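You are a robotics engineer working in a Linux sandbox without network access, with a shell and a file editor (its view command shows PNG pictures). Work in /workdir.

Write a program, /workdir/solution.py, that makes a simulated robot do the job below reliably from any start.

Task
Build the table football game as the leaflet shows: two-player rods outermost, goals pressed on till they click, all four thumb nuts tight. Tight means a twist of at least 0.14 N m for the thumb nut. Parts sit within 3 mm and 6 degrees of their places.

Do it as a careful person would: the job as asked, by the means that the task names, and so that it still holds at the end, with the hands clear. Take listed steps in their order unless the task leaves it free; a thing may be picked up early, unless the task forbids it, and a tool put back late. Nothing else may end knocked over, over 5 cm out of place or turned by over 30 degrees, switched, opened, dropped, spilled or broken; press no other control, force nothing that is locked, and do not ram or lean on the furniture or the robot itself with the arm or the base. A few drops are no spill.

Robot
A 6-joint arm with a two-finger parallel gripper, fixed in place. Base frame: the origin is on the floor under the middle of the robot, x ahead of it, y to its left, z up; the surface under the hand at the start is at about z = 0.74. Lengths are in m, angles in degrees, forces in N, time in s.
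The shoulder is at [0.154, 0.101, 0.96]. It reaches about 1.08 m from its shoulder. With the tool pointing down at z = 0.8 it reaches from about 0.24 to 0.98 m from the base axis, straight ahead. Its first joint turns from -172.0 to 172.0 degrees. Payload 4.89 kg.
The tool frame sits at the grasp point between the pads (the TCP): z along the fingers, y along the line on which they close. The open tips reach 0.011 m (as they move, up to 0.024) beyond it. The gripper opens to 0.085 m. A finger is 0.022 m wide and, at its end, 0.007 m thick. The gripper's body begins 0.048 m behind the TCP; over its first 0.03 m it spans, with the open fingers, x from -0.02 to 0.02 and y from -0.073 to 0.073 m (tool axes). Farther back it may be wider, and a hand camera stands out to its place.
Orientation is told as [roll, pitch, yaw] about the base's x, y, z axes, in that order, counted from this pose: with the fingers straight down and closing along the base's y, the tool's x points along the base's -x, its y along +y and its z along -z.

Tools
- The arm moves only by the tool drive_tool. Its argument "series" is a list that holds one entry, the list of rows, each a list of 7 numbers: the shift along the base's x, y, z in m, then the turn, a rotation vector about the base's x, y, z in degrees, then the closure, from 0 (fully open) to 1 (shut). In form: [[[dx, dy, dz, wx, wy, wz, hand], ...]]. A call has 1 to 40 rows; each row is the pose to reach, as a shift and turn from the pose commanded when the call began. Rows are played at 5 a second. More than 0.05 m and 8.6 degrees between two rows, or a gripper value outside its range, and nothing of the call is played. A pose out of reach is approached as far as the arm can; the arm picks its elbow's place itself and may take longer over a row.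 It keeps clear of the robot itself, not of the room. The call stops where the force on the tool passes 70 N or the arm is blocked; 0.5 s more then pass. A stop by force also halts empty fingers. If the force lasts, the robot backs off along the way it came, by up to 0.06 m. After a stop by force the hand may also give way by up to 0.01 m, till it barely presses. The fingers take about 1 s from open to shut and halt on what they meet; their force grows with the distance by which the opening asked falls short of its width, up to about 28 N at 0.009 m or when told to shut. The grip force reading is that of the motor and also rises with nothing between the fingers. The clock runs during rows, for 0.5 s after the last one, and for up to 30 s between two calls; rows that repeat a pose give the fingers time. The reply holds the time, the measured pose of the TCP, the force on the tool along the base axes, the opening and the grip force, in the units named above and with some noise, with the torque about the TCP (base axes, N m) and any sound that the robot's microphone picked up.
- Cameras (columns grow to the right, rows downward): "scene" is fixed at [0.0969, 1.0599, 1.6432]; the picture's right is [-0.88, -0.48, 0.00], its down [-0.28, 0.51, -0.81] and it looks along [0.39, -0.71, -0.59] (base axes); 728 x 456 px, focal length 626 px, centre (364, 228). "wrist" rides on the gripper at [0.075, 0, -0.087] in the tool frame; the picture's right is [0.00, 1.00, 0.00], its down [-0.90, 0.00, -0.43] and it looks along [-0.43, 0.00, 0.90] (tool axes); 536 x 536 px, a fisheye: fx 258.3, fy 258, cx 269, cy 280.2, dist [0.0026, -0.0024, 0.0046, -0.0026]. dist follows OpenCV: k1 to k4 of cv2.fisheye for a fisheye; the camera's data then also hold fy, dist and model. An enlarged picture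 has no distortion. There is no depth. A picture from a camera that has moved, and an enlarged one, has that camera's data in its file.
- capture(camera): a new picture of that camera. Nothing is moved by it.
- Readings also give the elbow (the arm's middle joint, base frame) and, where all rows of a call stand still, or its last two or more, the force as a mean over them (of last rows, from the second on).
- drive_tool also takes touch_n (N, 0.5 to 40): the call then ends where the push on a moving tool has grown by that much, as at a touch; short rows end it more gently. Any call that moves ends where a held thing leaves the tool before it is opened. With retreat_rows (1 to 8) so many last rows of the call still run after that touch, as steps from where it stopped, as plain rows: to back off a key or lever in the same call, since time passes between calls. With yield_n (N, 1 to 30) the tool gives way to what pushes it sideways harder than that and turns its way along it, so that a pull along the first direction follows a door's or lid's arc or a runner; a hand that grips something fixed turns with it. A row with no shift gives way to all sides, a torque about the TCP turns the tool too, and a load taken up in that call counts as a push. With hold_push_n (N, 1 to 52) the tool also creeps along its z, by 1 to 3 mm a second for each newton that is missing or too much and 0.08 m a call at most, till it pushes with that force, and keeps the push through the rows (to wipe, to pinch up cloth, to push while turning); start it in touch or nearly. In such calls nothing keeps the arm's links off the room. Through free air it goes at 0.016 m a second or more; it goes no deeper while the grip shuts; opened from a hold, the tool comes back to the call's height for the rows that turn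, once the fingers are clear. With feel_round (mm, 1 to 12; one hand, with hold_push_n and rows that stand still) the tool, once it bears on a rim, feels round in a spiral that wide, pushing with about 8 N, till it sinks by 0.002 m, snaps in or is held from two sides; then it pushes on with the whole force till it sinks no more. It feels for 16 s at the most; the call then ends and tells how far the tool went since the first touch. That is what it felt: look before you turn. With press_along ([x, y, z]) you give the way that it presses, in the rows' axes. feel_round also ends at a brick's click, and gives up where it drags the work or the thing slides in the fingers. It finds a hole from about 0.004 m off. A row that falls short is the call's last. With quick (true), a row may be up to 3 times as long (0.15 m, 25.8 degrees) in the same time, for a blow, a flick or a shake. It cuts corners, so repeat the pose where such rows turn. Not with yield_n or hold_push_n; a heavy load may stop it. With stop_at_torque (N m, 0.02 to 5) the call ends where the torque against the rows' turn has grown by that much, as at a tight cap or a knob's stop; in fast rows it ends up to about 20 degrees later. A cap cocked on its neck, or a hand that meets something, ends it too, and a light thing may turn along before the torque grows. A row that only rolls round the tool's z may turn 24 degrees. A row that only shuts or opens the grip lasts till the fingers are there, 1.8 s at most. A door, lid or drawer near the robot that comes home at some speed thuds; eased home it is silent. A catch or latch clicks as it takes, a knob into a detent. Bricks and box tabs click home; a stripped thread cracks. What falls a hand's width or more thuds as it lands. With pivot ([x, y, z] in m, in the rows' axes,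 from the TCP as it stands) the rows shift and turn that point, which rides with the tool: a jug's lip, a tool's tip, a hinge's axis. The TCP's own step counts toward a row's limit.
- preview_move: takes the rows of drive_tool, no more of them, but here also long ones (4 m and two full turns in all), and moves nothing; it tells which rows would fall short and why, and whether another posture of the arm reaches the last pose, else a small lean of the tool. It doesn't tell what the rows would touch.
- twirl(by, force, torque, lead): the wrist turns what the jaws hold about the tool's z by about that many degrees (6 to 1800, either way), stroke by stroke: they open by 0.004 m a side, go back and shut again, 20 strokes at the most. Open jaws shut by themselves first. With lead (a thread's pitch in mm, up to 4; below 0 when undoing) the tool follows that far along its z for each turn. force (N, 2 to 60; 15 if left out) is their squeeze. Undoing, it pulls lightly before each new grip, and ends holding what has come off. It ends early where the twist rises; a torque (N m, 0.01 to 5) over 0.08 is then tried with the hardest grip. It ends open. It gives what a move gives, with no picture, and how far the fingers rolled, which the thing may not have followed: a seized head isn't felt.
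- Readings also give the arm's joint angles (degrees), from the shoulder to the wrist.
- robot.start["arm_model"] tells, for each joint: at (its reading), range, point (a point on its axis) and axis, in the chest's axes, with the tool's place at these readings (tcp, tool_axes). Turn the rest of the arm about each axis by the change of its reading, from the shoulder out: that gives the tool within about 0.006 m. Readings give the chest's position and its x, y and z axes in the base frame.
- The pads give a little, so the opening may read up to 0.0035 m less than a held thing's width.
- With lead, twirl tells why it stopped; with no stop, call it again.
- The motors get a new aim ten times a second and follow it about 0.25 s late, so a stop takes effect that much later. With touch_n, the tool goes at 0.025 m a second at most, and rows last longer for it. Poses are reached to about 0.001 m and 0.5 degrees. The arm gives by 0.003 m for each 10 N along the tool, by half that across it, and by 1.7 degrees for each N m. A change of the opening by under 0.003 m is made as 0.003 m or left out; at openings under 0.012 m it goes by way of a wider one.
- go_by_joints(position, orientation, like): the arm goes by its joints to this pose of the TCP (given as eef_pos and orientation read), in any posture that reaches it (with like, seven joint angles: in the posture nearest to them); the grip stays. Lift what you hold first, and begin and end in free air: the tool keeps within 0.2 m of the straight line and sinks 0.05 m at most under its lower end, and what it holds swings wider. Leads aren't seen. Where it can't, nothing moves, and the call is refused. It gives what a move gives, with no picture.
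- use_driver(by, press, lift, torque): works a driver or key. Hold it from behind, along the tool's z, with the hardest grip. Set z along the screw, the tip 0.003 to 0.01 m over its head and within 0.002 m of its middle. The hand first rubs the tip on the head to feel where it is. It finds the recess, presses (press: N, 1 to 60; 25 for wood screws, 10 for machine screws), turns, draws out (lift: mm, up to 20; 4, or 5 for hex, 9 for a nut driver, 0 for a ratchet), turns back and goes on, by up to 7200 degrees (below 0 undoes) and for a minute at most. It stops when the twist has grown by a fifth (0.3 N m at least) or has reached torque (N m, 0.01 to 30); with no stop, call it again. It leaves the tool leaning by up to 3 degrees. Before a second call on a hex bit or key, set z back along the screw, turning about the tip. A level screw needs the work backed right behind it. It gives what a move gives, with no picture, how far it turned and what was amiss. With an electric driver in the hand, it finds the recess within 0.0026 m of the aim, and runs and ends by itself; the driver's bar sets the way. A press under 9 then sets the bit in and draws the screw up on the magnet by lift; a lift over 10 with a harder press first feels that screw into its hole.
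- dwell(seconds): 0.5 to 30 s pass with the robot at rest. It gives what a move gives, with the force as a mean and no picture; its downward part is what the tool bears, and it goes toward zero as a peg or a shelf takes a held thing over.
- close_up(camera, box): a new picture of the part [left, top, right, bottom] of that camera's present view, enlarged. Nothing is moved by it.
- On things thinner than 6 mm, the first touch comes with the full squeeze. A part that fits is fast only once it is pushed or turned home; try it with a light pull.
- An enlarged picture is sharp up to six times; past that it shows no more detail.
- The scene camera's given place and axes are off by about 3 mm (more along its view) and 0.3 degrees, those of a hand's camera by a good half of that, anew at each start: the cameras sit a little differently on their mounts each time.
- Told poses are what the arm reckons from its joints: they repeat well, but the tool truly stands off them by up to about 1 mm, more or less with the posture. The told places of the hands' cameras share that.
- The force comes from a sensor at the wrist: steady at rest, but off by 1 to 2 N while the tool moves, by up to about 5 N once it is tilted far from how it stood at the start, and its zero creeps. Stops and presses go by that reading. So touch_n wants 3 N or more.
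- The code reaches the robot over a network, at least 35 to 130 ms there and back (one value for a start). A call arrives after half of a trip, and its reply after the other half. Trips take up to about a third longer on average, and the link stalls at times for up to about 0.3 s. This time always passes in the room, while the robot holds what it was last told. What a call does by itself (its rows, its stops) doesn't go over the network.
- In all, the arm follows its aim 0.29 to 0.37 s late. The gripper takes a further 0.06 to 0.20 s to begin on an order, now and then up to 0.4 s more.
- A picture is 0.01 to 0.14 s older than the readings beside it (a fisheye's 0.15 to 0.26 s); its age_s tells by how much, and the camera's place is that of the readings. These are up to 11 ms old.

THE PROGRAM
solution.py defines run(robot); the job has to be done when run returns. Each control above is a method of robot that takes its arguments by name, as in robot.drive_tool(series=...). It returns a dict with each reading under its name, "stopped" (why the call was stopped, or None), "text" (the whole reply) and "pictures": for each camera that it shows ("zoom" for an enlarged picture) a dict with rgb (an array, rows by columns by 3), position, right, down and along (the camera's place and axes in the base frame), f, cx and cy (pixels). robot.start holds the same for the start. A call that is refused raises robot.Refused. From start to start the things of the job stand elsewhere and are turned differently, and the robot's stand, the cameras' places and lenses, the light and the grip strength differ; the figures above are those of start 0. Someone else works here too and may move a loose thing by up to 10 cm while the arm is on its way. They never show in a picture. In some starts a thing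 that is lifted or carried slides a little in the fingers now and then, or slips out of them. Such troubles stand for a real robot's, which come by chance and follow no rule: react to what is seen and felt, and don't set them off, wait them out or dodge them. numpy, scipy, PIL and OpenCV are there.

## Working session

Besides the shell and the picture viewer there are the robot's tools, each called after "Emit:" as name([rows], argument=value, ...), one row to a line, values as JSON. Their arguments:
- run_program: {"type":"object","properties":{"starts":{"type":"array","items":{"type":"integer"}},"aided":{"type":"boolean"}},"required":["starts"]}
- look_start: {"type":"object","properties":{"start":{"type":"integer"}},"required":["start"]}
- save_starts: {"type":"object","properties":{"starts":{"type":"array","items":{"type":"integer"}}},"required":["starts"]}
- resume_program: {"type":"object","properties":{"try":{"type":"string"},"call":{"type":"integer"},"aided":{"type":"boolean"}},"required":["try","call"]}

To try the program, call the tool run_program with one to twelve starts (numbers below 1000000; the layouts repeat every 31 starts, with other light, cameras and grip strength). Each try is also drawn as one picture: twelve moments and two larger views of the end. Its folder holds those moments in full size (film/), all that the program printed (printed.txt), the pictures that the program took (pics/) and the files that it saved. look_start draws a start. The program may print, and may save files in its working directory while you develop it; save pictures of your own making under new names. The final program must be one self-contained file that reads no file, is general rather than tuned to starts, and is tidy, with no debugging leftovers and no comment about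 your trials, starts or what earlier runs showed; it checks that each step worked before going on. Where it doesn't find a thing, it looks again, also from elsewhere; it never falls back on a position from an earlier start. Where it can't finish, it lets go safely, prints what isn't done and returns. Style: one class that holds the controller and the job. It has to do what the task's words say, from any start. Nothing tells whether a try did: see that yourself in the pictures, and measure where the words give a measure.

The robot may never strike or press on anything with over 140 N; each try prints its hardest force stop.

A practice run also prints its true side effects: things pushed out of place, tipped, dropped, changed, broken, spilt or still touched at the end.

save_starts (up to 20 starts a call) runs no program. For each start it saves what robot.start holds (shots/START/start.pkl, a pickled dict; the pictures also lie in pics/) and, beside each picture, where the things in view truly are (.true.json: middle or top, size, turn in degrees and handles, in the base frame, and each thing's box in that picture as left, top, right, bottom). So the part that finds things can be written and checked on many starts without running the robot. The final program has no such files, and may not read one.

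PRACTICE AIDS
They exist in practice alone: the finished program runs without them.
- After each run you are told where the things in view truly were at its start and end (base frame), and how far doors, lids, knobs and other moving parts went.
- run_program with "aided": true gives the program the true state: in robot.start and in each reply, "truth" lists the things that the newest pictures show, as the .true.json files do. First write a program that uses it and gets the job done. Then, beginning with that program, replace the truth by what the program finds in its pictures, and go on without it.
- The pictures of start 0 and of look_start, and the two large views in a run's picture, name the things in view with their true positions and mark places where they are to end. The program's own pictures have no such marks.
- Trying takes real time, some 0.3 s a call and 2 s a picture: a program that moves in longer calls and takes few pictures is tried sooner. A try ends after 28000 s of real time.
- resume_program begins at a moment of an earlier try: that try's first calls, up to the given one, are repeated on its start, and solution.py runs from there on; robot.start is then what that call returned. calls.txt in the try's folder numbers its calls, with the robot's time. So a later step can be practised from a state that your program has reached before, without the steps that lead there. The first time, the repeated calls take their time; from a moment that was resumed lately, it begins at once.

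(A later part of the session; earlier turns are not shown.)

```bash
cd /workdir && sed -n 1,420p src/f_control.py
```

```text
class Trouble(Exception):
    """An attempt went wrong; the step can be tried again."""


class Failure(Exception):
    """The job can not be finished."""


class TableFootball:
    """The controller and the job."""

    HOVER = 0.085                       # how far the tool stands back to look at a part
    NUT_TORQUE = 0.25                   # N m
    STATIONS = (0.55, 0.22, -0.10, -0.40, -0.68)

    def __init__(self, robot):
        self.robot = robot
        self.reading = robot.start
        self.aim = self.tool()          # the commanded pose
        self.opening = FULL_OPENING
        self.zero = self.wrench()
        self.correction = np.eye(4)
        self.kinds = kit()
        self.steps = leaflet_steps()
        self.things = []
        self.pitch = self.table = self.bare = None
        self.headroom = 0.018           # the room kept on the way from place to place
        self.back = np.inf              # the room's wall is beyond this x
        self.load = self.held = None    # the part in the hand and its pose in the tool's frame
        self.width = 0                  # its width between the fingers

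    # ------------------------------------------------------------- moving

    def tool(self):
        return shift(*self.reading['eef_pos']) @ turn('xyz', *self.reading['orientation']) @ DOWN

    def wrench(self):
        return np.r_[self.reading.get('mean force', self.reading['force']), self.reading['ft_torque']]

    def holding(self):
        return abs(self.reading['width'] + 1.5 * MM - self.width) < 3.2 * MM

    def order(self, control, **arguments):
        try:
            self.reading = control(**arguments)
        except self.robot.Refused as refusal:
            raise Trouble(f'a move was refused: {refusal}')

    def drive(self, poses, **options):
        """Plays the poses as rows. Returns whether the last of them was reached."""
        closure = float(np.clip(1 - self.opening / FULL_OPENING, 0, 1))
        while poses:
            rows = []
            for pose in poses[:40]:
                swing = np.degrees(motion_of(pose @ inverse(self.aim))[3:])
                if np.linalg.norm(swing) > 170:
                    break
                rows.append([*map(float, np.r_[pose[:3, 3] - self.aim[:3, 3], swing]), closure])
            self.order(self.robot.drive_tool, series=[rows], **options)
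            line, poses = [self.aim] + poses[:len(rows)], poses[len(rows):]
            distance, angle = apart(line[-1], self.tool())
            reached = not self.reading['stopped'] and distance < 0.02 and angle < 4
            self.aim = line[-1] if reached else nearest_on(line, self.tool())
            if self.load and not self.holding():
                raise Trouble('it has left the fingers')
            if not reached:
                return False
        return True

    def move(self, pose, stride=0.03, swing=8.0, rest=0, **options):
        return self.drive(path(self.aim, pose, stride, swing) + [pose] * rest, **options)

    def set_fingers(self, opening):
        self.opening = opening
        self.drive([self.aim] * 2)

    def known(self, *without):
        return [(thing.shape, thing.pose) for thing in self.things
                if not any(thing is other for other in without)]

    @staticmethod
    def hand(opening, whole=True):
        return hand_model(round(np.clip(opening, 0.004, FULL_OPENING) / 0.002) * 0.002, whole)

    def has_room(self, tool, opening, known, room, load=None):
        """Whether the hand, with its load, keeps that much room from the known things."""
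        bodies = [(self.hand(opening), tool)] + ([(load.shape, tool @ self.held)] if load else [])
        corners = np.vstack([carry(pose, shape.corners) for shape, pose in bodies])
        return (corners[:, 0].max() < self.back and corners[:, 2].min() > TABLE
                and all(gap(*body, *other, room) >= room for body in bodies for other in known))

    def travel(self, target):
        """Goes up, across and down to the pose, high enough to clear everything."""
        start, known = self.aim, self.known(self.load)
        opening = max(self.opening, self.reading['width'])
        lowest = max(start[2, 3], target[2, 3])
        for height, inset in itertools.product(np.arange(lowest, max(lowest, 1.1) + MM, 0.015), (2.0, 0.85)):
            first, last = (within_reach(shift(z=height - pose[2, 3]) @ pose) for pose in (start, target))
            way = [first, *(shift(x=min(0, inset - pose[0, 3])) @ pose for pose in (first, last)), last]
            if all(self.has_room(pose, opening, known, self.headroom, self.load)
                   for pose in [first] + route(way, 0.025, 8)):
                break
        lifted = shift(z=min(0.04, height - start[2, 3]) if self.load else 0) @ start
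        poses = route([start, lifted], 0.015, 8) + route([lifted, first], 0.04, 12) + [first]
        poses += route(way, 0.06, 15) + [last] * 2 + route([last, target], 0.03, 12) + [target] * 2
        if not self.drive(poses, quick=True):
            self.headroom = min(self.headroom + 0.02, 0.06)
            raise Trouble(f"the way was cut short: {self.reading['stopped']}")
        off, play = motion_of(inverse(self.aim) @ self.tool()), np.repeat([MM, 0.008], 3)
        self.aim = self.aim @ small_motion(off - off.clip(-play, play) / 2)

    # ------------------------------------------------------------ looking

    def look(self):
        view = view_of(self.robot.capture(camera='wrist')['pictures']['wrist'], self.correction)
        view.hiders = [(self.hand(self.reading['width'], False), self.tool())]
        return view

    def look_at(self, place, height, yaw):
        """A view with the camera over the place; the yaw counts from the arm's direction."""
        pose = tool_pose([*place[:2], TABLE + height], yaw + heading(place - FIRST_JOINT) - 12)
        pose = within_reach(pose @ shift(x=-0.04))
        while pose[2, 3] < 1.1 and not self.has_room(pose, self.opening, self.known(self.load), 0.02, self.load):
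            pose = within_reach(shift(-0.015, 0, 0.015) @ pose)
        self.travel(pose)
        return self.look()

    def views_round(self, place):
        """More and more views: of the place, if one is given, and then of the whole table."""
        for height, yaw in ((0.22, 0), (0.3, 100), (0.3, -100)) if place is not None else ():
            yield self.look_at(place, height, yaw)
        for x, yaw, order in ((0.72, 100, 1), (0.45, 0, -1)):
            for y in self.STATIONS[::order]:
                yield self.look_at(np.array([x, y, TABLE]), 0.27, yaw)

    def on_table(self, place, reach=0.85):
        near = self.pitch is None or np.linalg.norm(place - self.pitch.pose[:3, 3]) < reach
        return near and cv2.pointPolygonTest(self.table, (min(place[0], 0.88), place[1]), True) > 0.005

    def add_thing(self, name, shape, views, reach=0.85, fallen=False, mistaken=()):
        rests = shape.rests + (shape.fallen if fallen else [])
        pose = find(views, shape, rests, [*self.known(), *mistaken], lambda place: self.on_table(place, reach))
        if pose is not None:
            self.things.append(Record(name=name, shape=shape, pose=pose, seat=None))
            return self.things[-1]

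    def search_for(self, name, shape, place=None):
        """Looks for a thing from one place after another, and makes sure of it from close by."""
        mistaken = []
        for view in self.views_round(place):
            while len(mistaken) < 12 and (thing := self.add_thing(name, shape, [view], 0.85, True, mistaken)):
                if self.locate(thing, self.look_at(thing.pose[:3, 3], 0.14 + shape.radius / 2, 0)):
                    return thing
                self.forget(thing)
                mistaken.append((shape, thing.pose))
        raise Trouble(f'the {name} is not to be seen')

    def forget(self, thing):
        self.things = [other for other in self.things if other is not thing]

    def survey(self):
        """Looks over the table, measures the camera's mount and finds everything."""
        views = []
        for y in self.STATIONS[::1 if self.aim[1, 3] > -0.1 else -1]:
            self.travel(within_reach(tool_pose([0.63, y, 1.04], -90, 8)))
            views.append(self.look())
        self.table = table_outline(views)
        self.bare = np.any([evidence(view, 'table', []) > 0 for view in views], axis=0)
        self.pitch = self.add_thing('board', pitch_model(), views) or self.search_for('board', pitch_model())
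        self.calibrate()
        for view in views:
            view.pose, view.maps = view.told @ self.correction, {}
        for name, shape in (('leaflet', leaflet_model()), ('rod rack', rod_rack_model()),
                            ('wall rack', wall_rack_model()), ('tray', tray_model())):
            self.add_thing(name, shape, views)
        self.add_thing('peg board', peg_board_model(), views, reach=1.1)
        for name, one in self.kinds.items():
            for step in self.steps:
                if step.name == name:
                    self.add_thing(name, one.shape, views)
        self.back = max(1.0, *(carry(thing.pose, thing.shape.corners)[:, 0].max() for thing in self.things)) + 0.012

    def calibrate(self):
        """Finds how the camera sits on the hand from views of the board from all round."""
        sights = []
        for yaw in (-135, -45, 45, 135):
            place = self.pitch.pose[:3, 3] + [-0.04, 0, 0.19]
            self.travel(tool_pose(place, yaw + heading(place - FIRST_JOINT) - 12))
            view = self.look()
            pose, share, _ = fit([view], self.pitch.shape, self.pitch.pose, (5, 5, 5, 1, 1, 1), 6 * MM)
            if share > 0.5:
                sights.append((view.told, inverse(view.pose) @ pose))
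        level = levelled(self.pitch.pose, TABLE + BOARD * MM)

        def misfit(guess):
            camera, board = small_motion(guess[:6]), level @ small_motion(guess[6:])
            scatter = [motion_of(inverse(board) @ told @ camera @ seen) / np.repeat([0.3 * MM, 0.002], 3)
                       for told, seen in sights]
            return np.concatenate([*scatter, guess / [*[2 * MM] * 3, *[0.004] * 3, 1, 1, 0.5 * MM, 0.001, 0.001, 1]])

        best = least_squares(misfit, np.zeros(12), x_scale=MM, loss='soft_l1').x
        self.correction, self.pitch.pose = small_motion(best[:6]), level @ small_motion(best[6:])

    def measure_board(self, view):
        """Measures the board anew, and moves the parts that sit on it along."""
        seated = [thing for thing in self.things if thing.seat is not None]
        shape, start = self.pitch.shape, levelled(self.pitch.pose, TABLE + BOARD * MM)
        pose, share, count = fit([view], shape, start, (1.5, 1.5, 0.7, 0.1, 0.1, 0.4), 3 * MM, self.known(self.pitch))
        if share < 0.6 and count > 40:
            pose, share, count = fit([view], shape, start, (6, 6, 0.7, 0.1, 0.1, 2), 10 * MM, self.known(self.pitch))
        moved = share < 0.6 and count > 40
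        if moved:
            views = (self.look_at(start[:3, 3], 0.3, yaw) for yaw in (0, 90, -90))
            poses = (find([other], shape, shape.rests, self.known(self.pitch, *seated), self.on_table)
                     for other in views)
            pose = next((pose for pose in poses if pose is not None), start)
        self.pitch.pose = pose
        for thing in seated:
            thing.pose = pose @ thing.seat
        if moved:
            raise Trouble('the board is not where it was')

    def locate(self, part, view):
        """Measures a loose part, near where it was. Returns whether the view shows it."""
        rests = part.shape.rests + (part.shape.fallen if part.pose[2, 2] < 0.9 else [])
        pose = find([view], part.shape, rests, self.known(part), self.on_table, part.pose)
        if pose is not None:
            part.pose = pose if part.shape.period or pose[2, 2] < 0.9 else shift(*pose[:3, 3])
        return pose is not None

    def measure_load(self, view):
        """Measures how the part lies between the fingers."""
        part, tool = self.load, self.tool()
        shape, roll = part.shape, 10 if part.shape.slack else 0.3
        freedom = (2, 0.8, 1.5, roll, 1.5, 0.3) if shape.period else (2, 0.8, 0.3, 0.2, 0.2, 0.2)
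        pose, share, _ = fit([view], shape, tool @ self.held, freedom, 2 * MM, axes=tool)
        support = 1.05 * max(edge_support(view, shape, pose), 0) + 20
        slips = [tool @ shift(z=drop) @ turn('y', tilt) @ self.held
                 for drop in (0, 6 * MM) for tilt in ((0,) if part.name == 'ball' else (0, -5, 5, -12, 12))]
        for start in [slid_to_match(view, shape, pose, tool[:3, 0], 0.02), *slips]:
            other, other_share, _ = fit([view], shape, start, (4, 0.8, 4, roll, 4, 0.3), 4 * MM, axes=tool)
            other_support = edge_support(view, shape, other)
            if other_support > support:
                pose, share, support = other, other_share, other_support
        if share < 0.45:
            raise Trouble('it is not seen in the hand')
        distance, angle = apart(tool @ self.held, pose)
        part.pose, self.held = pose, inverse(tool) @ pose
        if distance > 4 * MM or angle > (12 if shape.slack else 3):
            raise Trouble('it has slid in the fingers')

    def sits(self, part, seat, view):
        """Whether the view shows the part in the seat."""
        goal = self.pitch.pose @ seat
        freedom = (1.5, 1.5, 1.5, 1, 3 if part.shape.slack else 1, 1) if part.shape.period else (1.5, 1.5, 0.7, *[0.3] * 3)
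        pose, share, _ = fit([view], part.shape, goal, freedom, 4 * MM, self.known(part))
        if share > 0.45:
            part.pose = pose = right_way_round([view], part.shape, pose, self.known(part), 0.02)
        distance, angle = apart(goal, pose)
        return share > 0.45 and distance < 2.7 * MM and angle < 5

    # ----------------------------------------------------------- grasping

    def plan(self, part, goal=None, more=()):
        """The best way to take the part, such that it can be set at the goal if one is given; or None."""
        kind, best = self.kinds[part.name], Record(cost=np.inf)
        others = self.known(part) + list(more)
        for grasp in kind.grasps:
            if grasp.cost > best.cost:
                break
            tool, held = part.pose @ grasp.tool, inverse(grasp.tool if kind.rolls else grasp.squared)
            hover = tool @ shift(z=-self.HOVER)
            cost = grasp.cost + abs(roll_of(tool) - roll_of(self.aim)) / 400
            if (tool[2, 2] > -0.62 or cost > best.cost
                    or not all(map(reachable, (tool, shift(z=0.04) @ tool, hover)))
                    or not self.has_room(tool, grasp.width + 8 * MM, others, 1.5 * MM)
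                    or goal is not None and self.setting(part, goal, held, grasp.width, others) is None):
                continue
            for spare, room, extra in ((9 * MM, 5 * MM, 0), (9 * MM, 2.5 * MM, 1.5), (4 * MM, 1.5 * MM, 4)):
                opening = min(grasp.width + 2 * spare, FULL_OPENING)
                if (cost + extra < best.cost and self.has_room(tool, opening, [(part.shape, part.pose)], MM)
                        and all(self.has_room(tool @ shift(z=-back), opening, others, room)
                                for back in (0, 0.02, 0.045, self.HOVER))):
                    best = Record(cost=cost + extra, tool=tool, hover=hover, opening=opening,
                                  held=held, width=grasp.width)
        return best if best.cost < np.inf else None

    def setting(self, part, goal, held, width, known, on_stud=True):
        """The goal, turned if the part allows it, such that the hand can set the part there; or None."""
        screws, options = on_stud and part.name == 'thumb nut', []
        if screws and (np.linalg.norm(carry(held, part.shape.middle)[:2]) > 2.5 * MM or held[2, 2] > -0.998):
            return None
        for yaw in range(0, 360, part.shape.period or 45):
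            tool = goal @ turn('z', yaw) @ inverse(held)
            if reachable(tool) and reachable(shift(z=0.08) @ tool):
                options.append((roll_of(tool) if screws else abs(roll_of(tool)), yaw, tool))
        for _, yaw, tool in sorted(options, key=lambda option: option[:2]):
            if self.has_room(tool, width + 0.01, known, 1.5 * MM):
                return goal @ turn('z', yaw)

    def approach(self, part, goal):
        """Brings the open hand over the part. Returns the part, the grasp, and the views that showed it there."""
        views = []
        for _ in range(7):
            grasp = self.plan(part, goal) or self.plan(part)
            if grasp is None and views:
                raise Trouble('there is no way to hold it')
            if grasp is None:
                view = self.look_at(part.pose[:3, 3], 0.16, 0)
            else:
                distance, angle = apart(self.aim, grasp.hover)
                self.opening = grasp.opening
                if views and distance < 0.02 and angle < 12:
                    return part, grasp, views
                self.travel(grasp.hover)
                view = self.look()
            before = carry(part.pose, part.shape.middle)
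            if self.locate(part, view):
                views = [view] + (views if np.linalg.norm(carry(part.pose, part.shape.middle) - before) < 4 * MM else [])
                part.pose = right_way_round(views, part.shape, part.pose, self.known(part))
            else:
                self.forget(part)
                part, views = self.search_for(part.name, part.shape, part.pose[:3, 3]), []
        raise Trouble('it is not seen clearly')

    def pick(self, part, goal):
        """Takes the part, if it can be done in a way that suits the goal."""
        part, grasp, views = self.approach(part, goal)
        above = grasp.tool @ shift(z=-0.06)
        self.drive(path(self.aim, above, 0.01, 3) + path(above, grasp.tool, 0.005, 3), touch_n=7)
        try:
            if apart(self.tool(), grasp.tool)[0] > 3 * MM:
                raise Trouble('the fingers met something')
            view = self.look()
            pose, share, count = fit_resting(view, part.shape, part.pose, self.known(part), 3 * MM)
            if count > 25 and (share < 0.45 or np.linalg.norm((pose - part.pose)[:2, 3]) > 4 * MM):
                raise Trouble('it is no longer between the fingers')
            self.width = grasp.width
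            self.set_fingers(0)
            if not self.holding():
                self.set_fingers(grasp.opening)
                raise Trouble('the fingers did not get it')
        except Trouble:
            self.move(grasp.hover)
            raise
        x, _, z = (inverse(self.tool()) @ part.pose - grasp.held)[:3, 3]
        turned = inverse(part.pose) @ right_way_round([view, *views], part.shape, part.pose, self.known(part))
        self.load, self.held = part, shift(x, 0, z) @ grasp.held @ turned

    def let_go(self):
        part, self.load = self.load, None
        part.pose = self.tool() @ self.held
        self.set_fingers(min(self.width + 0.01, FULL_OPENING))
        self.move(self.aim @ shift(z=-0.07), 0.012)

    def free_spots(self, part):
        """Upright poses of the part on the bare table, the nearest first."""
        others = self.known(part)
        room = cv2.distanceTransform(np.uint8(self.bare), cv2.DIST_L2, 3) * CELL
        rest = part.shape.rests[0]
        places = sorted(itertools.product(np.arange(0.36, 0.88, 0.03), np.arange(-0.6, 0.61, 0.03)),
                        key=lambda place: np.linalg.norm(place - part.pose[:2, 3]))
        places = [place for place in places if 0.38 < np.linalg.norm(place - FIRST_JOINT[:2]) < 0.82]
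        for place, yaw in itertools.product(places, range(0, part.shape.period or 1, 45)):
            spot = shift(*place, TABLE) @ turn('z', yaw) @ rest
            cells = ((carry(spot, part.shape.skin)[:, :2] - PLAN_CORNER) / CELL).astype(int)
            near_game = (np.abs(carry(inverse(self.pitch.pose) @ spot, part.shape.skin)[:, :2]) < 0.21).all(1)
            if (room[cells[:, 1], cells[:, 0]].min() > 0.02 and not near_game.any()
                    and all(gap(part.shape, spot, *other, 0.035) >= 0.035 for other in others)):
                yield spot

    def set_aside(self):
        """Stands the load on the table, where it can be taken anew."""
        part = self.load
        spots = (self.setting(part, spot, self.held, self.width, self.known(part), False)
                 for spot in self.free_spots(part))
        spot = next((spot for spot in spots if spot is not None), None)
        if spot is None:
            raise Trouble('there is no room to set it down')
        self.travel(shift(z=0.015) @ spot @ inverse(self.held))
        if self.move(shift(z=-0.035) @ self.aim, 1.5 * MM, touch_n=4):
            raise Trouble('it did not meet the table')
        self.let_go()
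        part.pose = spot

    # ------------------------------------------------------------ fitting

    def over(self, seat, height):
        """The tool's pose that holds the load so high over the seat."""
        return self.pitch.pose @ shift(z=height) @ seat @ inverse(self.held)

    def height_over(self, seat):
        return (inverse(self.pitch.pose) @ self.tool() @ self.held)[2, 3] - seat[2, 3]

    def borne(self):
        """Whether something holds the load up, at its middle or at an end."""
        felt = self.wrench() - self.zero
        return felt[2] > 2 or np.linalg.norm(felt[3:5]) > 0.2

    def eased(self):
        """The commanded pose, having given way sideways to the guides that the load runs in."""
        felt = self.wrench() - self.zero
        if np.linalg.norm(felt[:2]) < 1.5 and abs(felt[5]) < 0.12:
            return self.aim
        return shift(*felt[:2] * 0.15 * MM) @ about(self.aim[:3, 3], felt[5] * 1.7) @ self.aim

    def wiggle(self, size):
        """Rubs the load round on what it bears on, so that it finds its way in."""
        middle, poses = (self.aim @ self.held)[:3, 3], []
        for k in range(1, 17):
            angle, reach = k * np.pi / 4, size * min(k / 6, 1, (16 - k) / 5)
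            twist = np.degrees(0.7 * reach / max(self.load.shape.radius, 0.05)) * np.sin(1.5 * angle)
            poses.append(shift(reach * np.cos(angle), reach * np.sin(angle)) @ about(middle, twist) @ self.aim)
        self.drive(poses + poses[-1:] * 2)

    def lower(self, seat, entry, floor):
        """Feels the load down its guides till it bears, no higher than the floor over its seat."""
        snags = []
```

```bash
cd /workdir && sed -n 420,613p src/f_control.py; cat dev/t1.py dev/hook.py dev/sm.sh dev/build.sh; ls dev/resume.txt; cat dev/resume.txt
```

```text
        snags = []
        for _ in range(70):
            height = self.height_over(seat)
            if height < -8 * MM:
                raise Trouble('it met nothing at its seat')
            if not self.borne():
                stride = 4 * MM if entry - 0.012 > height > 6 * MM else 2.2 * MM
                self.move(shift(z=-stride) @ self.eased(), stride / 2, rest=2)
            elif height < floor * (1 + 0.2 * len(snags)):
                return
            else:
                snags = [earlier for earlier in snags if earlier < height + 4 * MM] + [height]
                if len(snags) > 5:
                    break
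                self.wiggle((1 + 0.5 * len(snags)) * MM)
        raise Trouble('it does not go in')

    def line_up(self, seat):
        """Measures the load and the board, and brings the load just over its guides."""
        kind = self.kinds[self.load.name]
        self.travel(self.over(seat, max(kind.entry + 0.012, 0.075 - seat[2, 3] - kind.shape.low[2])))
        self.zero = self.wrench()
        view = self.look()
        self.measure_load(view)
        self.measure_board(view)
        aside = seat @ shift(x=-kind.stand_off)
        way = [self.aim, self.over(aside, self.height_over(seat) - 4 * MM), self.over(aside, kind.entry + 3 * MM)]
        poses = route(way, 4 * MM, 3) + route([way[-1], self.over(seat, kind.entry + 1.5 * MM)], 2 * MM, 3)
        if not self.drive(poses + poses[-1:] * 2, touch_n=7) and self.height_over(seat) > kind.entry + 6 * MM:
            raise Trouble('something is in its way')

    def press_home(self, seat):
        """Presses the goal on its pins till it clicks."""
        for force in (16, 24, 32, 40):
            self.drive([self.aim] * 10, hold_push_n=force)
            self.aim = shift(z=self.tool()[2, 3] - self.aim[2, 3] - force * GIVE) @ self.aim
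            if re.search('heard.*(snap|click)', self.reading['text']):
                return
            if self.height_over(seat) > 4.5 * MM:
                break
        raise Trouble('it does not click')

    def start_thread(self):
        """Turns the nut on to its thread without letting go, and tries it with a light pull."""
        stud = carry(self.tool() @ self.held, self.load.shape.middle)
        poses = [shift(z=-angle / 360 * MM) @ about(stud, -angle) @ self.aim
                 for angle in np.linspace(0, ROLL_LIMIT - 5 - roll_of(self.aim), 24)]
        self.drive(poses + poses[-1:] * 2, quick=True)
        for _ in range(5):
            self.move(shift(z=0.7 * MM) @ self.eased(), rest=2)
            pull = self.zero[2] - self.wrench()[2]
            if pull > 2.2:
                return self.move(shift(z=-pull * GIVE) @ self.aim)
        raise Trouble('it has not caught its thread')

    def is_tight(self):
        """Grips the nut, and measures the twist that it bears."""
        start, zero, twist = self.aim, self.wrench()[5], 0
        self.set_fingers(0)
        while twist < 0.75 * self.NUT_TORQUE and apart(start, self.aim)[1] < 8:
            self.move(self.aim @ turn('z', 1), rest=2)
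            twist = self.wrench()[5] - zero
        self.set_fingers(0.03)
        self.move(start)
        return twist >= 0.75 * self.NUT_TORQUE

    def tighten(self):
        """Runs the nut down its stud till it is tight."""
        nut, self.load = self.load, None
        stud = carry(self.tool() @ self.held, nut.shape.middle)
        self.set_fingers(0.03)
        for _ in range(8):
            self.move(tool_pose([*stud[:2], self.aim[2, 3]], heading(-self.aim[:, 0])))
            self.order(self.robot.twirl, by=1800, force=15, torque=self.NUT_TORQUE, lead=1.0)
            self.aim = self.tool()
            if self.reading['stopped'] and self.is_tight():
                return self.move(shift(z=0.05) @ self.aim, 0.012)
        raise Failure('a thumb nut does not get tight')

    def fit_in(self, seat):
        """Sets the load into its seat and makes sure that it sits."""
        part, kind = self.load, self.kinds[self.load.name]
        self.line_up(seat)
        self.lower(seat, kind.entry, kind.bears)
        if 'nut' in part.name:
            self.start_thread()
            self.tighten()
        elif 'goal' in part.name:
            self.press_home(seat)
            self.let_go()
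        else:
            self.let_go()
            view = self.look()
            self.measure_board(view)
            views = itertools.chain([view], (self.look_at(part.pose[:3, 3], 0.2, yaw) for yaw in (90, -90)))
            if not any(self.sits(part, seat, view) for view in views):
                raise Trouble('it does not sit in its place')
        part.pose, part.seat = self.pitch.pose @ seat, seat

    # ------------------------------------------------------------ the job

    def loose(self, name):
        return [thing for thing in self.things if thing.name == name and thing.seat is None]

    def on_board(self, thing):
        place = carry(inverse(self.pitch.pose) @ thing.pose, thing.shape.middle)
        return (np.abs(place[:2]) < self.pitch.shape.high[:2]).all()

    def recover(self):
        """Brings the hand into free air after a mishap, and finds a part that it has lost."""
        lost = self.load if self.load and not self.holding() else None
        if lost:
            self.load, place = None, (self.tool() @ self.held)[:3, 3]
            self.forget(lost)
        self.move(within_reach(shift(z=0.03) @ self.aim), 0.005)
        if lost:
            self.opening = FULL_OPENING
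            self.search_for(lost.name, lost.shape, place)

    def persist(self, attempt, subject):
        """Repeats the attempt until it succeeds, recovering from each mishap."""
        mishap = False
        for _ in range(12):
            try:
                if mishap:
                    mishap = False
                    self.recover()
                if attempt(subject):
                    return
            except Trouble as trouble:
                print(f'{subject.name}: {trouble}')
                mishap = True
        raise Failure(f'{subject.name}: giving up')

    def do_step(self, step):
        """Fetches a part and fits it, or stands it aside for a better hold. Returns whether it sits."""
        goal = self.pitch.pose @ step.seat
        if self.load is None:
            parts = self.loose(step.name) or [self.search_for(step.name, self.kinds[step.name].shape)]
            parts = [part for part in parts if self.on_board(part)] or parts
            self.pick(min(parts, key=lambda part: getattr(self.plan(part, goal), 'cost', np.inf)), goal)
            step.tries = 0
        part, step.tries = self.load, step.tries + 1
        goal = self.setting(part, goal, self.held, self.width, self.known(part))
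        if goal is None or step.tries > 3:
            self.set_aside()
        else:
            self.fit_in(inverse(self.pitch.pose) @ goal)
            step.part = part
        return step.part is not None

    def make_room(self, step):
        """Moves a part of this later step away if the game would grow over it. Returns whether none is left."""
        game = [(self.kinds[one.name].shape, self.pitch.pose @ one.seat) for one in self.steps if one.part is None]
        for part in self.loose(step.name) if self.load is None else ():
            if any(gap(part.shape, part.pose, *other, 0.08) < 0.08 for other in game):
                now, later = (getattr(self.plan(part, more=more), 'cost', np.inf) for more in ((), game))
                if later > now + 0.9:
                    self.pick(part, None)
                    break
        if self.load is None:
            return True
        self.set_aside()
        return False

    def retire(self):
        """Sets down what is still in the hand, and takes the hand clear."""
        for _ in range(3):
            try:
                if self.load and self.holding():
                    self.set_aside()
                self.load = None
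                self.move(within_reach(shift(z=0.1) @ self.aim))
                return
            except Trouble as trouble:
                print(trouble)

    def build(self):
        try:
            self.survey()
            for step in self.steps[:2]:
                self.persist(self.do_step, step)
            for step in self.steps[12:]:
                self.persist(self.make_room, step)
            for step in self.steps[2:]:
                self.persist(self.do_step, step)
        except (Trouble, Failure) as failure:
            print(failure)
        self.retire()
        print('Not done:', [step.name for step in self.steps if step.part is None])


def run(robot):
    TableFootball(robot).build()


def run(robot):
    import sys; sys.path.insert(0,'/workdir/dev'); import hook
    hook.install(globals())
    g=TableFootball(hook.Spy(robot))
    if robot.start['time']>1:
        hook.restore(globals(),g,open('/workdir/dev/resume.txt').read().strip())
        g.survey=lambda:None; step=g.do_step; g.do_step=lambda s:s.part or step(s)
    g.build()
"""Development logging: wraps the robot and the fit."""
import time,re,pickle,sys,numpy as np,cv2
from scipy.spatial.transform import Rotation
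LOG=None; N=[0]; T=[0.0]
def log(*a):
    global LOG
    if LOG is None: LOG=open('log.txt','w')
    print(*a,file=LOG,flush=True)
def show(p): return '(%.1f %.1f %.1f | %.2f %.2f %.2f)'%(*p[:3,3]*1000,*Rotation.from_matrix(p[:3,:3]).as_euler('xyz',degrees=True))
class Spy:
    def __init__(s,r): s.r=r; s.start=r.start; s.Refused=r.Refused; s.n=0
    def __getattr__(s,k):
        f=getattr(s.r,k)
        def g(**a):
            s.n+=1
            try: x=f(**a)
            except Exception as e: log('#%d'%s.n,k,'REFUSED',e); raise
            o={q:v for q,v in a.items() if q!='series'}
            if k in('capture','close_up'): log('#%d'%s.n,k,o); return x
            t=x['text']; extra=[l for l in t.split('\n') if not re.match(r'(mean force|joints allow|stopped in|time|eef_pos|orientation|force|ft_torque|width|finger_force|joint angles|elbow|chest)',l) and l.strip()]
            log('#%d t%.1f'%(s.n,x['time']),k[:5],len(a['series'][0]) if 'series' in a else '',o or '',[round(v*1000,1) for v in x['eef_pos']],x['orientation'],'F',x.get('mean force',x['force']),'T',x['ft_torque'],'w%.1f'%(x['width']*1000),'g%.0f'%x['finger_force'],'STOP '+x['stopped'][:70] if x['stopped'] else '',' '.join(extra)[:400])
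            return x
        return g
def install(G):
    C=G['TableFootball']
    def wrap(name,after=None):
        f=getattr(C,name,None)
        if f is None: return
        def g(self,*a,**k):
            log('>',name,*[getattr(x,'name','') for x in a])
            r=f(self,*a,**k)
            if after: after(self,a,r)
            return r
        setattr(C,name,g)
    last={}
    look=C.look
    def mylook(self,*a,**k):
        v=look(self,*a,**k); N[0]+=1; last['v']=v; last['n']=N[0]; log('  view',N[0]); return v
    C.look=mylook
    def draw(self,items,v=None):
        v=v or last['v']; s=1.6
        im=cv2.resize(v.rgb[:,:,::-1].astype(np.uint8),None,fx=s,fy=s,interpolation=cv2.INTER_CUBIC)
        for t in items:
            e=G['visible_edges'](v,t.shape,t.pose,self.known(t),most=300)
            for u in (G['project'](v,G['carry'](t.pose,e[:,:3]))+.5)*s-.5:
                cv2.circle(im,(int(round(u[0]*16)),int(round(u[1]*16))),12,(0,255,255),-1,cv2.LINE_AA,4)
        cv2.imwrite('v%03d.jpg'%last['n'],im)
    fit=G['fit']; fits=[]
    def myfit(*a,**k):
        r=fit(*a,**k); fits.append(r); del fits[:-40]; return r
    G['fit']=myfit
    def sh(pose=None):
        r=fits[-1] if pose is None else min(fits,key=lambda r:np.abs(r[0][:3,3]-pose[:3,3]).sum())
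        return 'share %.2f n %d'%r[1:]
    def a_survey(s,a,r):
        log('  correction',show(s.correction),'back',s.back)
        for t in s.things: log('  ',t.name,show(t.pose))
        save(s)
    wrap('survey',a_survey)
    wrap('locate',lambda s,a,r:(log('   found' if r else '   NOTFOUND',show(a[0].pose),sh(a[0].pose)),draw(s,[a[0]])))
    ml=C.measure_load
    def myml(s,view):
        before=s.held; pickle.dump({'name':s.load.name,'held':before,'tool':s.tool(),'width':s.reading['width'],'view':{k:(v.astype(np.uint8) if k=='rgb' else v) for k,v in vars(view).items() if k not in('hiders','maps')}},open('load%03d.pkl'%N[0],'wb'))
        try: ml(s,view)
        finally:
            d=s.held[:3,3]-before[:3,3]; r=np.degrees(G['motion_of'](s.held@G['inverse'](before))[3:])
            log('   held',show(s.held),sh(s.load.pose),'slid %.1f %.1f %.1f | %.1f %.1f %.1f'%(*d*1000,*r)); draw(s,[s.load])
    C.measure_load=myml
    fr=G['fit_resting']
    def myfr(view,shape,pose,known,reach=0.005):
        r=fr(view,shape,pose,known,reach)
        if sys._getframe(1).f_code.co_name=='pick': log('   preclose',show(r[0]),'share %.2f n %d'%r[1:])
        return r
    G['fit_resting']=myfr
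    wrap('measure_board',lambda s,a,r:(log('   board',show(s.pitch.pose),sh()),draw(s,[s.pitch]+([s.load] if s.load else []))))
    wrap('sits',lambda s,a,r:(log('   off',show(G['inverse'](s.pitch.pose@a[1])@fits[-1][0]),sh(),r),draw(s,[s.pitch,a[0]])))
    wrap('search_for',lambda s,a,r:(log('   SEARCHED',show(r.pose),sh(r.pose)),draw(s,[r])))
    wrap('lower',lambda s,a,r:log('   bears at %.1f'%(1000*s.height_over(a[0]))))
    wrap('is_tight',lambda s,a,r:log('   tight',r))
    for n in ('start_thread','pick','do_step','fit_in','let_go','tighten','press_home','set_aside','recover','calibrate','wiggle'): wrap(n)
    init=G['Trouble'].__init__
    G['Trouble'].__init__=lambda s,*a:(init(s,*a),log('TROUBLE',*a))[0]
    done=C.do_step
    def mystep(self,step):
        r=done(self,step); r and save(self); return r
    C.do_step=mystep
def save(g):
    n=g.robot.n
    st={'aim':g.aim,'opening':g.opening,'correction':g.correction,'table':g.table,'things':[{k:v for k,v in vars(t).items() if k!='shape'} for t in g.things],'bare':g.bare,'back':g.back,'steps':[next((i for i,t in enumerate(g.things) if t is s.part),None) for s in g.steps]}
    pickle.dump(st,open('state%d.pkl'%n,'wb')); log('SAVED',n,'cpu %.0f'%time.process_time())
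def restore(G,g,f):
    st=pickle.load(open(f,'rb'))
    for k in ('aim','opening','correction','table','bare','back'): setattr(g,k,st[k])
    P={'board':'pitch_model','leaflet':'leaflet_model','rod rack':'rod_rack_model','wall rack':'wall_rack_model','tray':'tray_model','peg board':'peg_board_model'}
    g.things=[G['Record'](**t,shape=G[P[t['name']]]() if t['name'] in P else g.kinds[t['name']].shape) for t in st['things']]
    g.pitch=g.things[0]
    for s,i in zip(g.steps,st['steps']): s.part=None if i is None else g.things[i]
    g.robot.n=int(re.findall(r'\d+',f)[-1])
#!/bin/bash
# sm.sh run : one line per event of note
for r in "$@"; do echo "== $r: $(grep -c SAVED runs/$r/log.txt) saved"; awk '/^> do_step/{s=$3" "$4" "$5} /^#[0-9]/{n=$1} /TROUBLE|SEARCHED|NOTFOUND|REFUSED|tight False|^> set_aside/{print NR, n, s":", $0}' runs/$r/log.txt | sed 's/  */ /g' | cut -c1-150; done
#!/bin/bash
# build.sh [tail file] : concatenates the sources (and an optional test tail) into solution.py
cd /workdir; cat src/*.py $1 > solution.py
dev/resume.txt
/workdir/runs/015_start0/state282.pkl
```

```bash
cd /workdir && cat src/a_geometry.py src/b_models.py
```

```text
"""Builds the table football game of the leaflet.

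Every part is known by a small solid model. The hand's camera finds a part by
its colour and outline and then fits the model's edges to the picture. A held
part and its seat are measured in the same way before they are put together.
Poses are 4 x 4 matrices; the models are written in mm, all else is in m.
"""
import functools
import itertools
import re
from types import SimpleNamespace as Record

import cv2
import numpy as np
from scipy.optimize import least_squares
from scipy.spatial import ConvexHull
from scipy.spatial.transform import Rotation

MM = 0.001
X, Y, Z = np.eye(3)


# ------------------------------------------------------------------ poses

def shift(x=0.0, y=0.0, z=0.0):
    pose = np.eye(4)
    pose[:3, 3] = x, y, z
    return pose


def turn(axes, *degrees):
    pose = np.eye(4)
    pose[:3, :3] = Rotation.from_euler(axes, np.squeeze(degrees), degrees=True).as_matrix()
    return pose


def small_motion(step):
    """The pose given by a shift and a rotation vector (radians)."""
    pose = shift(*step[:3])
    pose[:3, :3] = Rotation.from_rotvec(step[3:]).as_matrix()
    return pose


def motion_of(pose):
    return np.r_[pose[:3, 3], Rotation.from_matrix(pose[:3, :3]).as_rotvec()]


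def inverse(pose):
    result = np.eye(4)
    result[:3, :3] = pose[:3, :3].T
    result[:3, 3] = -pose[:3, :3].T @ pose[:3, 3]
    return result


def carry(pose, points):
    return np.asarray(points) @ pose[:3, :3].T + pose[:3, 3]


def unit(vectors):
    return vectors / np.maximum(np.linalg.norm(vectors, axis=-1, keepdims=True), 1e-12)


def heading(vector):
    return np.degrees(np.arctan2(vector[1], vector[0]))


def levelled(pose, height):
    return shift(*pose[:2, 3], height) @ turn('z', heading(pose[:, 0]))


def about(place, degrees):
    """A turn about the upright through the place."""
    return shift(*place) @ turn('z', degrees) @ shift(*-place)


def apart(first, second):
    """Distance and angle (degrees) between two poses."""
    step = motion_of(inverse(first) @ second)
    return np.linalg.norm(step[:3]), np.degrees(np.linalg.norm(step[3:]))


# ----------------------------------------------------------------- models

def model(colour=None, period=360):
    """An empty model: convex solids, fixed edges and the outlines of round bodies.

    It looks the same when turned by the period (degrees) about its z; a twin looks
    nearly the same after half a turn, and one that repeats does so after a shift along
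    its x. The slack is given if it can rest at any tilt.
    """
    return Record(colour=colour, period=period, twin=period == 360, repeats=False, slack=None,
                  yaws=range(0, max(period, 1), 10), solids=[], edges=[], rounds=[])


def add_solid(shape, corners, colour=None):
    corners = np.array(corners, float) * MM
    hull = ConvexHull(corners)
    skin = [np.linspace(start, end, int(np.linalg.norm(end - start) / (4 * MM)) + 2)
            for face in corners[hull.simplices] for start, end in itertools.combinations(face, 2)]
    shape.solids.append(Record(corners=corners, planes=np.unique(hull.equations.round(7), axis=0),
                               skin=np.vstack(skin), colour=colour or shape.colour))


def add_edge(shape, start, end, line=False, seam=False):
    start, end = np.array(start, float), np.array(end, float)
    length = np.linalg.norm(end - start)
    for share in np.linspace(0, 1, max(1, int(length / 1.5)) + 2)[1:-1]:
        point = start + share * (end - start)
        shape.edges.append([*point * MM, *(end - start) / length, line, seam])


def add_circle(shape, middle, radius, axis=Z, line=False):
    first, second = np.roll(axis, 1), np.roll(axis, 2)
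    for angle in np.linspace(0, 2 * np.pi, max(16, int(4 * radius)), endpoint=False):
        point = middle + radius * (np.cos(angle) * first + np.sin(angle) * second)
        along = np.cos(angle) * second - np.sin(angle) * first
        shape.edges.append([*point * MM, *along, line, False])


def add_box(shape, xs, ys, zs, colour=None, edges=True):
    corners = np.array(list(itertools.product(xs, ys, zs)), float)
    add_solid(shape, corners, colour)
    for start, end in itertools.combinations(corners, 2):
        if edges and np.count_nonzero(start != end) == 1:
            add_edge(shape, start, end, seam=True)


def add_round(shape, origin, axis, profile, colour=None, rims=(), outline=True):
    """A convex body of revolution; the profile lists (place along the axis, radius)."""
    angles = np.linspace(0, 2 * np.pi, 12, endpoint=False)
    ring = np.outer(np.cos(angles), np.roll(axis, 1)) + np.outer(np.sin(angles), np.roll(axis, 2))
    add_solid(shape, np.vstack([origin + at * axis + r * ring for at, r in profile]), colour)
    for (at0, r0), (at1, r1) in zip(profile, profile[1:]) if outline else ():
        for share in np.linspace(0, 1, max(1, int(abs(at1 - at0) / 1.5)) + 2)[1:-1]:
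            middle = origin + (at0 + share * (at1 - at0)) * axis
            shape.rounds.append([*middle * MM, *axis, (r0 + share * (r1 - r0)) * MM,
                                 (r1 - r0) / (at1 - at0)])
    for index in rims:
        add_circle(shape, origin + profile[index][0] * axis, profile[index][1], axis)


def depth_in(shape, points):
    """How deep the points lie in the model; outside, minus their rough distance to it."""
    heights = points @ shape.planes[..., :3].reshape(-1, 3).T + shape.planes[..., 3].ravel()
    return -heights.reshape(len(points), *shape.planes.shape[:2]).max(2).min(1)


def gap(first, first_pose, second, second_pose, enough):
    """The room between two models, if it is less than enough; below 0 where they overlap."""
    between = carry(first_pose, first.middle) - carry(second_pose, second.middle)
    if np.linalg.norm(between) > first.radius + second.radius + enough:
        return enough
    relative = inverse(first_pose) @ second_pose
    for shape, points in ((first, carry(relative, second.skin)), (second, carry(inverse(relative), first.skin))):
        points = points[((points > shape.low - enough) & (points < shape.high + enough)).all(1)]
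        if len(points):
            enough = min(enough, -depth_in(shape, points).max())
    return enough


def finish(shape, rests=(), fallen=(), racked=None):
    """Packs the model into arrays and drops the seams between boxes that adjoin.

    The rests tell how it stands on the table and the fallen ones how it lies there;
    racked is its height in its rack.
    """
    most = max(len(solid.planes) for solid in shape.solids)
    shape.planes = np.array([np.resize(solid.planes, (most, 4)) for solid in shape.solids])
    shape.corners = np.vstack([solid.corners for solid in shape.solids])
    shape.low, shape.high = shape.corners.min(0), shape.corners.max(0)
    shape.middle = (shape.low + shape.high) / 2
    coloured = np.vstack([solid.corners for solid in shape.solids if solid.colour == shape.colour])
    shape.heart = (coloured.min(0) + coloured.max(0)) / 2
    shape.radius = np.linalg.norm(shape.corners - shape.middle, axis=1).max()
    edges = np.array(shape.edges, float).reshape(-1, 8)
    first, second = np.roll(edges[:, 3:6], 1, 1), np.roll(edges[:, 3:6], 2, 1)
    filled = sum(depth_in(shape, edges[:, :3] + 0.2 * MM * (a * first + b * second)) > 0
                 for a in (-1, 1) for b in (-1, 1)) if len(edges) else np.zeros(0)
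    shape.edges = edges[(edges[:, 7] == 0) | (filled % 2 == 1), :7]
    skin = np.vstack([solid.skin for solid in shape.solids])
    shape.skin = np.vstack([skin[np.unique(skin // (4 * MM), axis=0, return_index=True)[1]], shape.corners])
    shape.rounds = np.array(shape.rounds, float).reshape(-1, 8)
    shape.rests, shape.fallen = ([shift(z=-carry(rest, shape.corners)[:, 2].min()) @ rest for rest in group]
                                 for group in (rests, fallen))
    shape.rests += [shift(z=racked * MM)] if racked else []
    return shape


UPRIGHT = np.eye(4)
BOARD, WALL, RAIL = 20, 50, 10                  # heights
STUD_X, STUD_Y, STUD_TOP = 145, 88, 68
PIN_X, PIN_Y, PIN_TOP = 173.6, 41, 6.4
NOTCHES, NOTCH_DEPTH = (-96, -32, 32, 96), 10
ROD_HEIGHT = WALL - NOTCH_DEPTH + 3


def pitch_model():
    """The board: x runs from the red end to the blue one, z = 0 is its top."""
    shape = model('green')
    add_box(shape, (-156, 156), (-102, 102), (-BOARD, 0), edges=False)
    add_circle(shape, -0.15 * Y, 23.4, line=True)
    lines = [((0, -78), (0, 78)), ((-129, 78.4), (129, 78.4)), ((-129, -78.7), (129, -78.7))]
    for s, colour in ((-1, 'red'), (1, 'blue')):
        add_box(shape, (156 * s, 195 * s), (-102, 102), (-BOARD, 0), colour, edges=False)
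        add_box(shape, (99 * s, 129 * s), (-41, 41), (-1, 0), colour, edges=False)
        add_box(shape, (-195, 195), (101 * s, 102 * s), (-BOARD, 0), 'other', edges=False)
        add_box(shape, (194 * s, 195 * s), (-102, 102), (-BOARD, 0), 'other', edges=False)
        add_edge(shape, (156 * s, -102, 0), (156 * s, 102, 0))
        add_edge(shape, (195 * s, -102, 0), (195 * s, 102, 0))
        add_edge(shape, (-195, 102 * s, 0), (195, 102 * s, 0))
        lines += [((129.6 * s, -78), (129.6 * s, 78)), ((98.9 * s, -41), (98.9 * s, 41)),
                  ((100 * s, 41.35), (128 * s, 41.35)), ((100 * s, -41.65), (128 * s, -41.65))]
        for t in (-1, 1):
            add_round(shape, np.array([STUD_X * s, STUD_Y * t, 0]), Z, [(0, 3), (STUD_TOP, 3)],
                      colour='other', outline=False)
    for start, end in lines:
        add_edge(shape, (*start, 0), (*end, 0), line=True)
    return finish(shape, [UPRIGHT])


def end_wall_model():
    """Along y, standing on z = 0; the grooves for the side walls face +x."""
    shape = model('black')
    add_box(shape, (-11, 11), (-30, 30), (32, WALL))
    for s in (-1, 1):
        add_box(shape, (-11, 11), (30 * s, 83.45 * s), (0, WALL))
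        add_box(shape, (-11, 6), (83.45 * s, 92.55 * s), (0, WALL))
        add_box(shape, (-11, 11), (92.55 * s, 101.9 * s), (0, WALL))
        add_round(shape, 22 * s * Y, Z, [(WALL, 3), (WALL + 6, 3)], colour='other', rims=[1])
        for z in (0, WALL):
            add_circle(shape, np.array([0, STUD_Y * s, z]), 3.8)
    return finish(shape, [UPRIGHT], [turn('y', 90), turn('y', -90)])


def side_wall_model():
    """Along x, standing on z = 0."""
    shape = model('white', 180)
    shape.repeats = True
    end, floor = 138.5, WALL - NOTCH_DEPTH
    cuts = [-end] + [notch + s * 3.7 for notch in NOTCHES for s in (-1, 1)] + [end]
    add_box(shape, (-end, end), (-4, 4), (0, floor), edges=False)
    outline = [(end - 3, 0), (3 - end, 0), (-end, 3)]
    for left, right in zip(cuts[::2], cuts[1::2]):
        add_box(shape, (left, right), (-4, 4), (floor - 1, WALL), edges=False)
        outline += ([(left, WALL)] if left == -end else
                    [(left, floor), (left, WALL - 2), (left + 2, WALL)])
        outline += ([(right, WALL), (right, 3)] if right == end else
                    [(right - 2, WALL), (right, WALL - 2), (right, floor)])
    for (x0, z0), (x1, z1) in zip(outline, outline[1:] + outline[:1]):
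        add_edge(shape, (x0, -4, z0), (x0, 4, z0))
        for y in (-4, 4):
            add_edge(shape, (x0, y, z0), (x1, y, z1))
    return finish(shape, [], [UPRIGHT, turn('x', 90)], racked=8)


def rail_model():
    """Along x, lying on z = 0."""
    shape = model('brown', 180)
    shape.repeats = True
    add_box(shape, (-156, 156), (-11, 11), (0, RAIL))
    for z in (0, RAIL):
        for x, radius in ((-STUD_X, 3.8), (0, 6), (STUD_X, 3.8)):
            add_circle(shape, np.array([x, 0, z]), radius)
    return finish(shape, [], [UPRIGHT, turn('x', 90)], racked=24)


def goal_model(colour):
    """Along y, standing on z = 0; its mouth faces +x."""
    shape = model(colour)
    add_box(shape, (-16, 16), (-30, 30), (31, 34))
    add_box(shape, (-16, -13), (-30, 30), (0, 31))
    for s in (-1, 1):
        add_box(shape, (-16, 16), (30 * s, 33 * s), (0, 34))
        add_box(shape, (-8, 8), (33 * s, 49 * s), (0, 4))
        for z in (0, 4):
            add_circle(shape, np.array([0, PIN_Y * s, z]), 2.85)
    return finish(shape, [UPRIGHT], [turn('y', 90), turn('y', -90), turn('y', 180)])


def score_bar_model(colour):
    """Along y, standing on z = 0; the beads are at +y."""
    shape = model(colour)
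    add_box(shape, (-8, 8), (-42, 42), (0, 9))
    for s in (-1, 1):
        add_box(shape, (-5, 5), (38.5 * s, 42 * s), (9, 26))
        for z in (0, 9):
            add_circle(shape, np.array([0, 22 * s, z]), 3.55)
    add_round(shape, 20 * Z, Y, [(-38.5, 1.2), (2, 1.2)], colour='other')
    for k in range(5):
        add_round(shape, 20 * Z + (5.4 + 7.35 * k) * Y, Y, [(-3.3, 3.5), (-1.6, 5), (1.6, 5), (3.3, 3.5)])
    return finish(shape, [UPRIGHT], [turn('y', 90), turn('y', -90)])


def rod_model(colour, players):
    """Along y, its handle at -y; the origin is on the axis, amid the players."""
    shape = model(colour)
    shape.slack, shape.twin = (5, 5, 5, 5, 10, 5), False
    origin = np.zeros(3)
    add_round(shape, origin, Y, [(-114, 3), (120, 3)], colour='other', rims=[1])
    add_round(shape, origin, Y, [(-168, 8.1), (-165, 8.5), (-146, 8.7), (-121, 7.2)], rims=[0])
    add_round(shape, origin, Y, [(-121, 7.2), (-114, 8.8)], rims=[1])
    for s in (-1, 1):
        add_round(shape, 63 * s * Y, Y, [(-3, 5.25), (3, 5.25)], colour='other', rims=[0, 1])
    for y in players:
        add_box(shape, (-3, 3), (y - 5.6, y + 5.6), (-36, -27))
        add_round(shape, y * Y, Z, [(-27, 3.1), (-4, 5.4), (5, 6.3), (9, 2.5)])
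        add_round(shape, y * Y, Z, [(9, 2.5), (12, 4.35), (15.5, 4.35), (19.4, 1.5)])
    standing = turn('x', 12.8) if len(players) == 2 else UPRIGHT
    return finish(shape, [standing], [turn('y', 90), turn('y', -90)], racked=50)


def nut_model():
    shape = model('brass', 0)
    add_round(shape, np.zeros(3), Z, [(0, 10.05), (12, 10.05)], rims=[0, 1])
    for z in (0, 12):
        add_circle(shape, z * Z, 4.25)
    return finish(shape, [UPRIGHT], [turn('x', 90)])


def ball_model():
    shape = model('white', 0)
    angles = np.radians(np.arange(-75, 76, 15))
    for axis in (X, Y):
        add_round(shape, 10 * Z, axis, list(zip(10.05 * np.sin(angles), 10.05 * np.cos(angles))))
    return finish(shape, [UPRIGHT])


def rod_rack_model():
    shape = model('wood', 180)
    add_box(shape, (-100, 100), (-84, 84), (0, 8))
    for s in (-1, 1):
        add_box(shape, (-100, 100), (84 * s, 92 * s), (0, 52))
    return finish(shape, [UPRIGHT])


def wall_rack_model():
    shape = model('wood', 180)
    add_box(shape, (-62, 62), (-104, 104), (0, 8))
    for s in (-1, 1):
        add_box(shape, (62 * s, 78 * s), (-104, 104), (0, 24))
    return finish(shape, [UPRIGHT])


def tray_model():
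    shape = model('wood', 180)
    add_box(shape, (-18, 18), (-50, 50), (0, 12))
    return finish(shape, [UPRIGHT])


def peg_board_model():
    """A game that stands nearby, with room for its tall pegs on either half."""
    shape = model('wood', 180)
    add_box(shape, (-30, 30), (-113, 113), (0, 20))
    add_box(shape, (-14, 14), (-100, 100), (20, 175), 'other', edges=False)
    return finish(shape, [UPRIGHT])


def leaflet_model():
    """It faces the robot and leans back toward +x."""
    shape = model('paper')
    shape.twin, shape.yaws = False, range(-20, 21, 5)
    slope = np.array([0.5, 0, 0.866])
    for low, high, colour in ((0, 70, None), (0, 302, 'other')):
        add_solid(shape, [at * slope + (x, y, 0) for at in (low, high) for x in (0, 4) for y in (-208, 208)],
                  colour)
    add_edge(shape, -208 * Y, 208 * Y)
    for y in (-208, 208):
        add_edge(shape, y * Y, y * Y + 302 * slope)
    return finish(shape, [UPRIGHT])


def tip_reach(opening):
    """How far the fingertips reach beyond the TCP (m)."""
    return np.sqrt(0.05715 ** 2 - (opening / 2 - 0.0054) ** 2) - 0.0329


@functools.cache
def hand_model(opening, whole=True):
    """The gripper in the tool's frame; if whole, with its camera and the wrist."""
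    shape = model()
    gap, tip = opening / MM / 2, tip_reach(opening) / MM
    for s in (-1, 1):
        add_box(shape, (-11, 11), (gap * s, (gap + 7.5) * s), (tip - 38, tip), edges=False)
        add_box(shape, (-8, 8), ((gap + 7) * s, (gap + 14) * s), (tip - 45, tip - 6), edges=False)
        links = [(13.5, gap + 1, tip - 42), (13.5, gap + 13, tip - 39), (13.5, gap + 30, tip - 45),
                 (18, 5, -80), (18, gap * 0.8 + 3, tip - 58), (10, 62 + gap / 4, -66), (10, 68, -95)]
        add_solid(shape, [(x * t, y * s, z) for x, y, z in links for t in (-1, 1)])
    add_solid(shape, [(x * t, y * s, z) for x, y, z in ((18, 22, -50), (18, 43, -80), (18, 43, -105))
                      for s in (-1, 1) for t in (-1, 1)])
    if whole:
        add_round(shape, np.zeros(3), Z, [(-290, 44), (-180, 44), (-102, 39)], outline=False)
        add_box(shape, (-58, -30), (-18, 18), (-126, -86), edges=False)
        add_box(shape, (30, 99), (-18, 18), (-130, -84), edges=False)
    return finish(shape)
```

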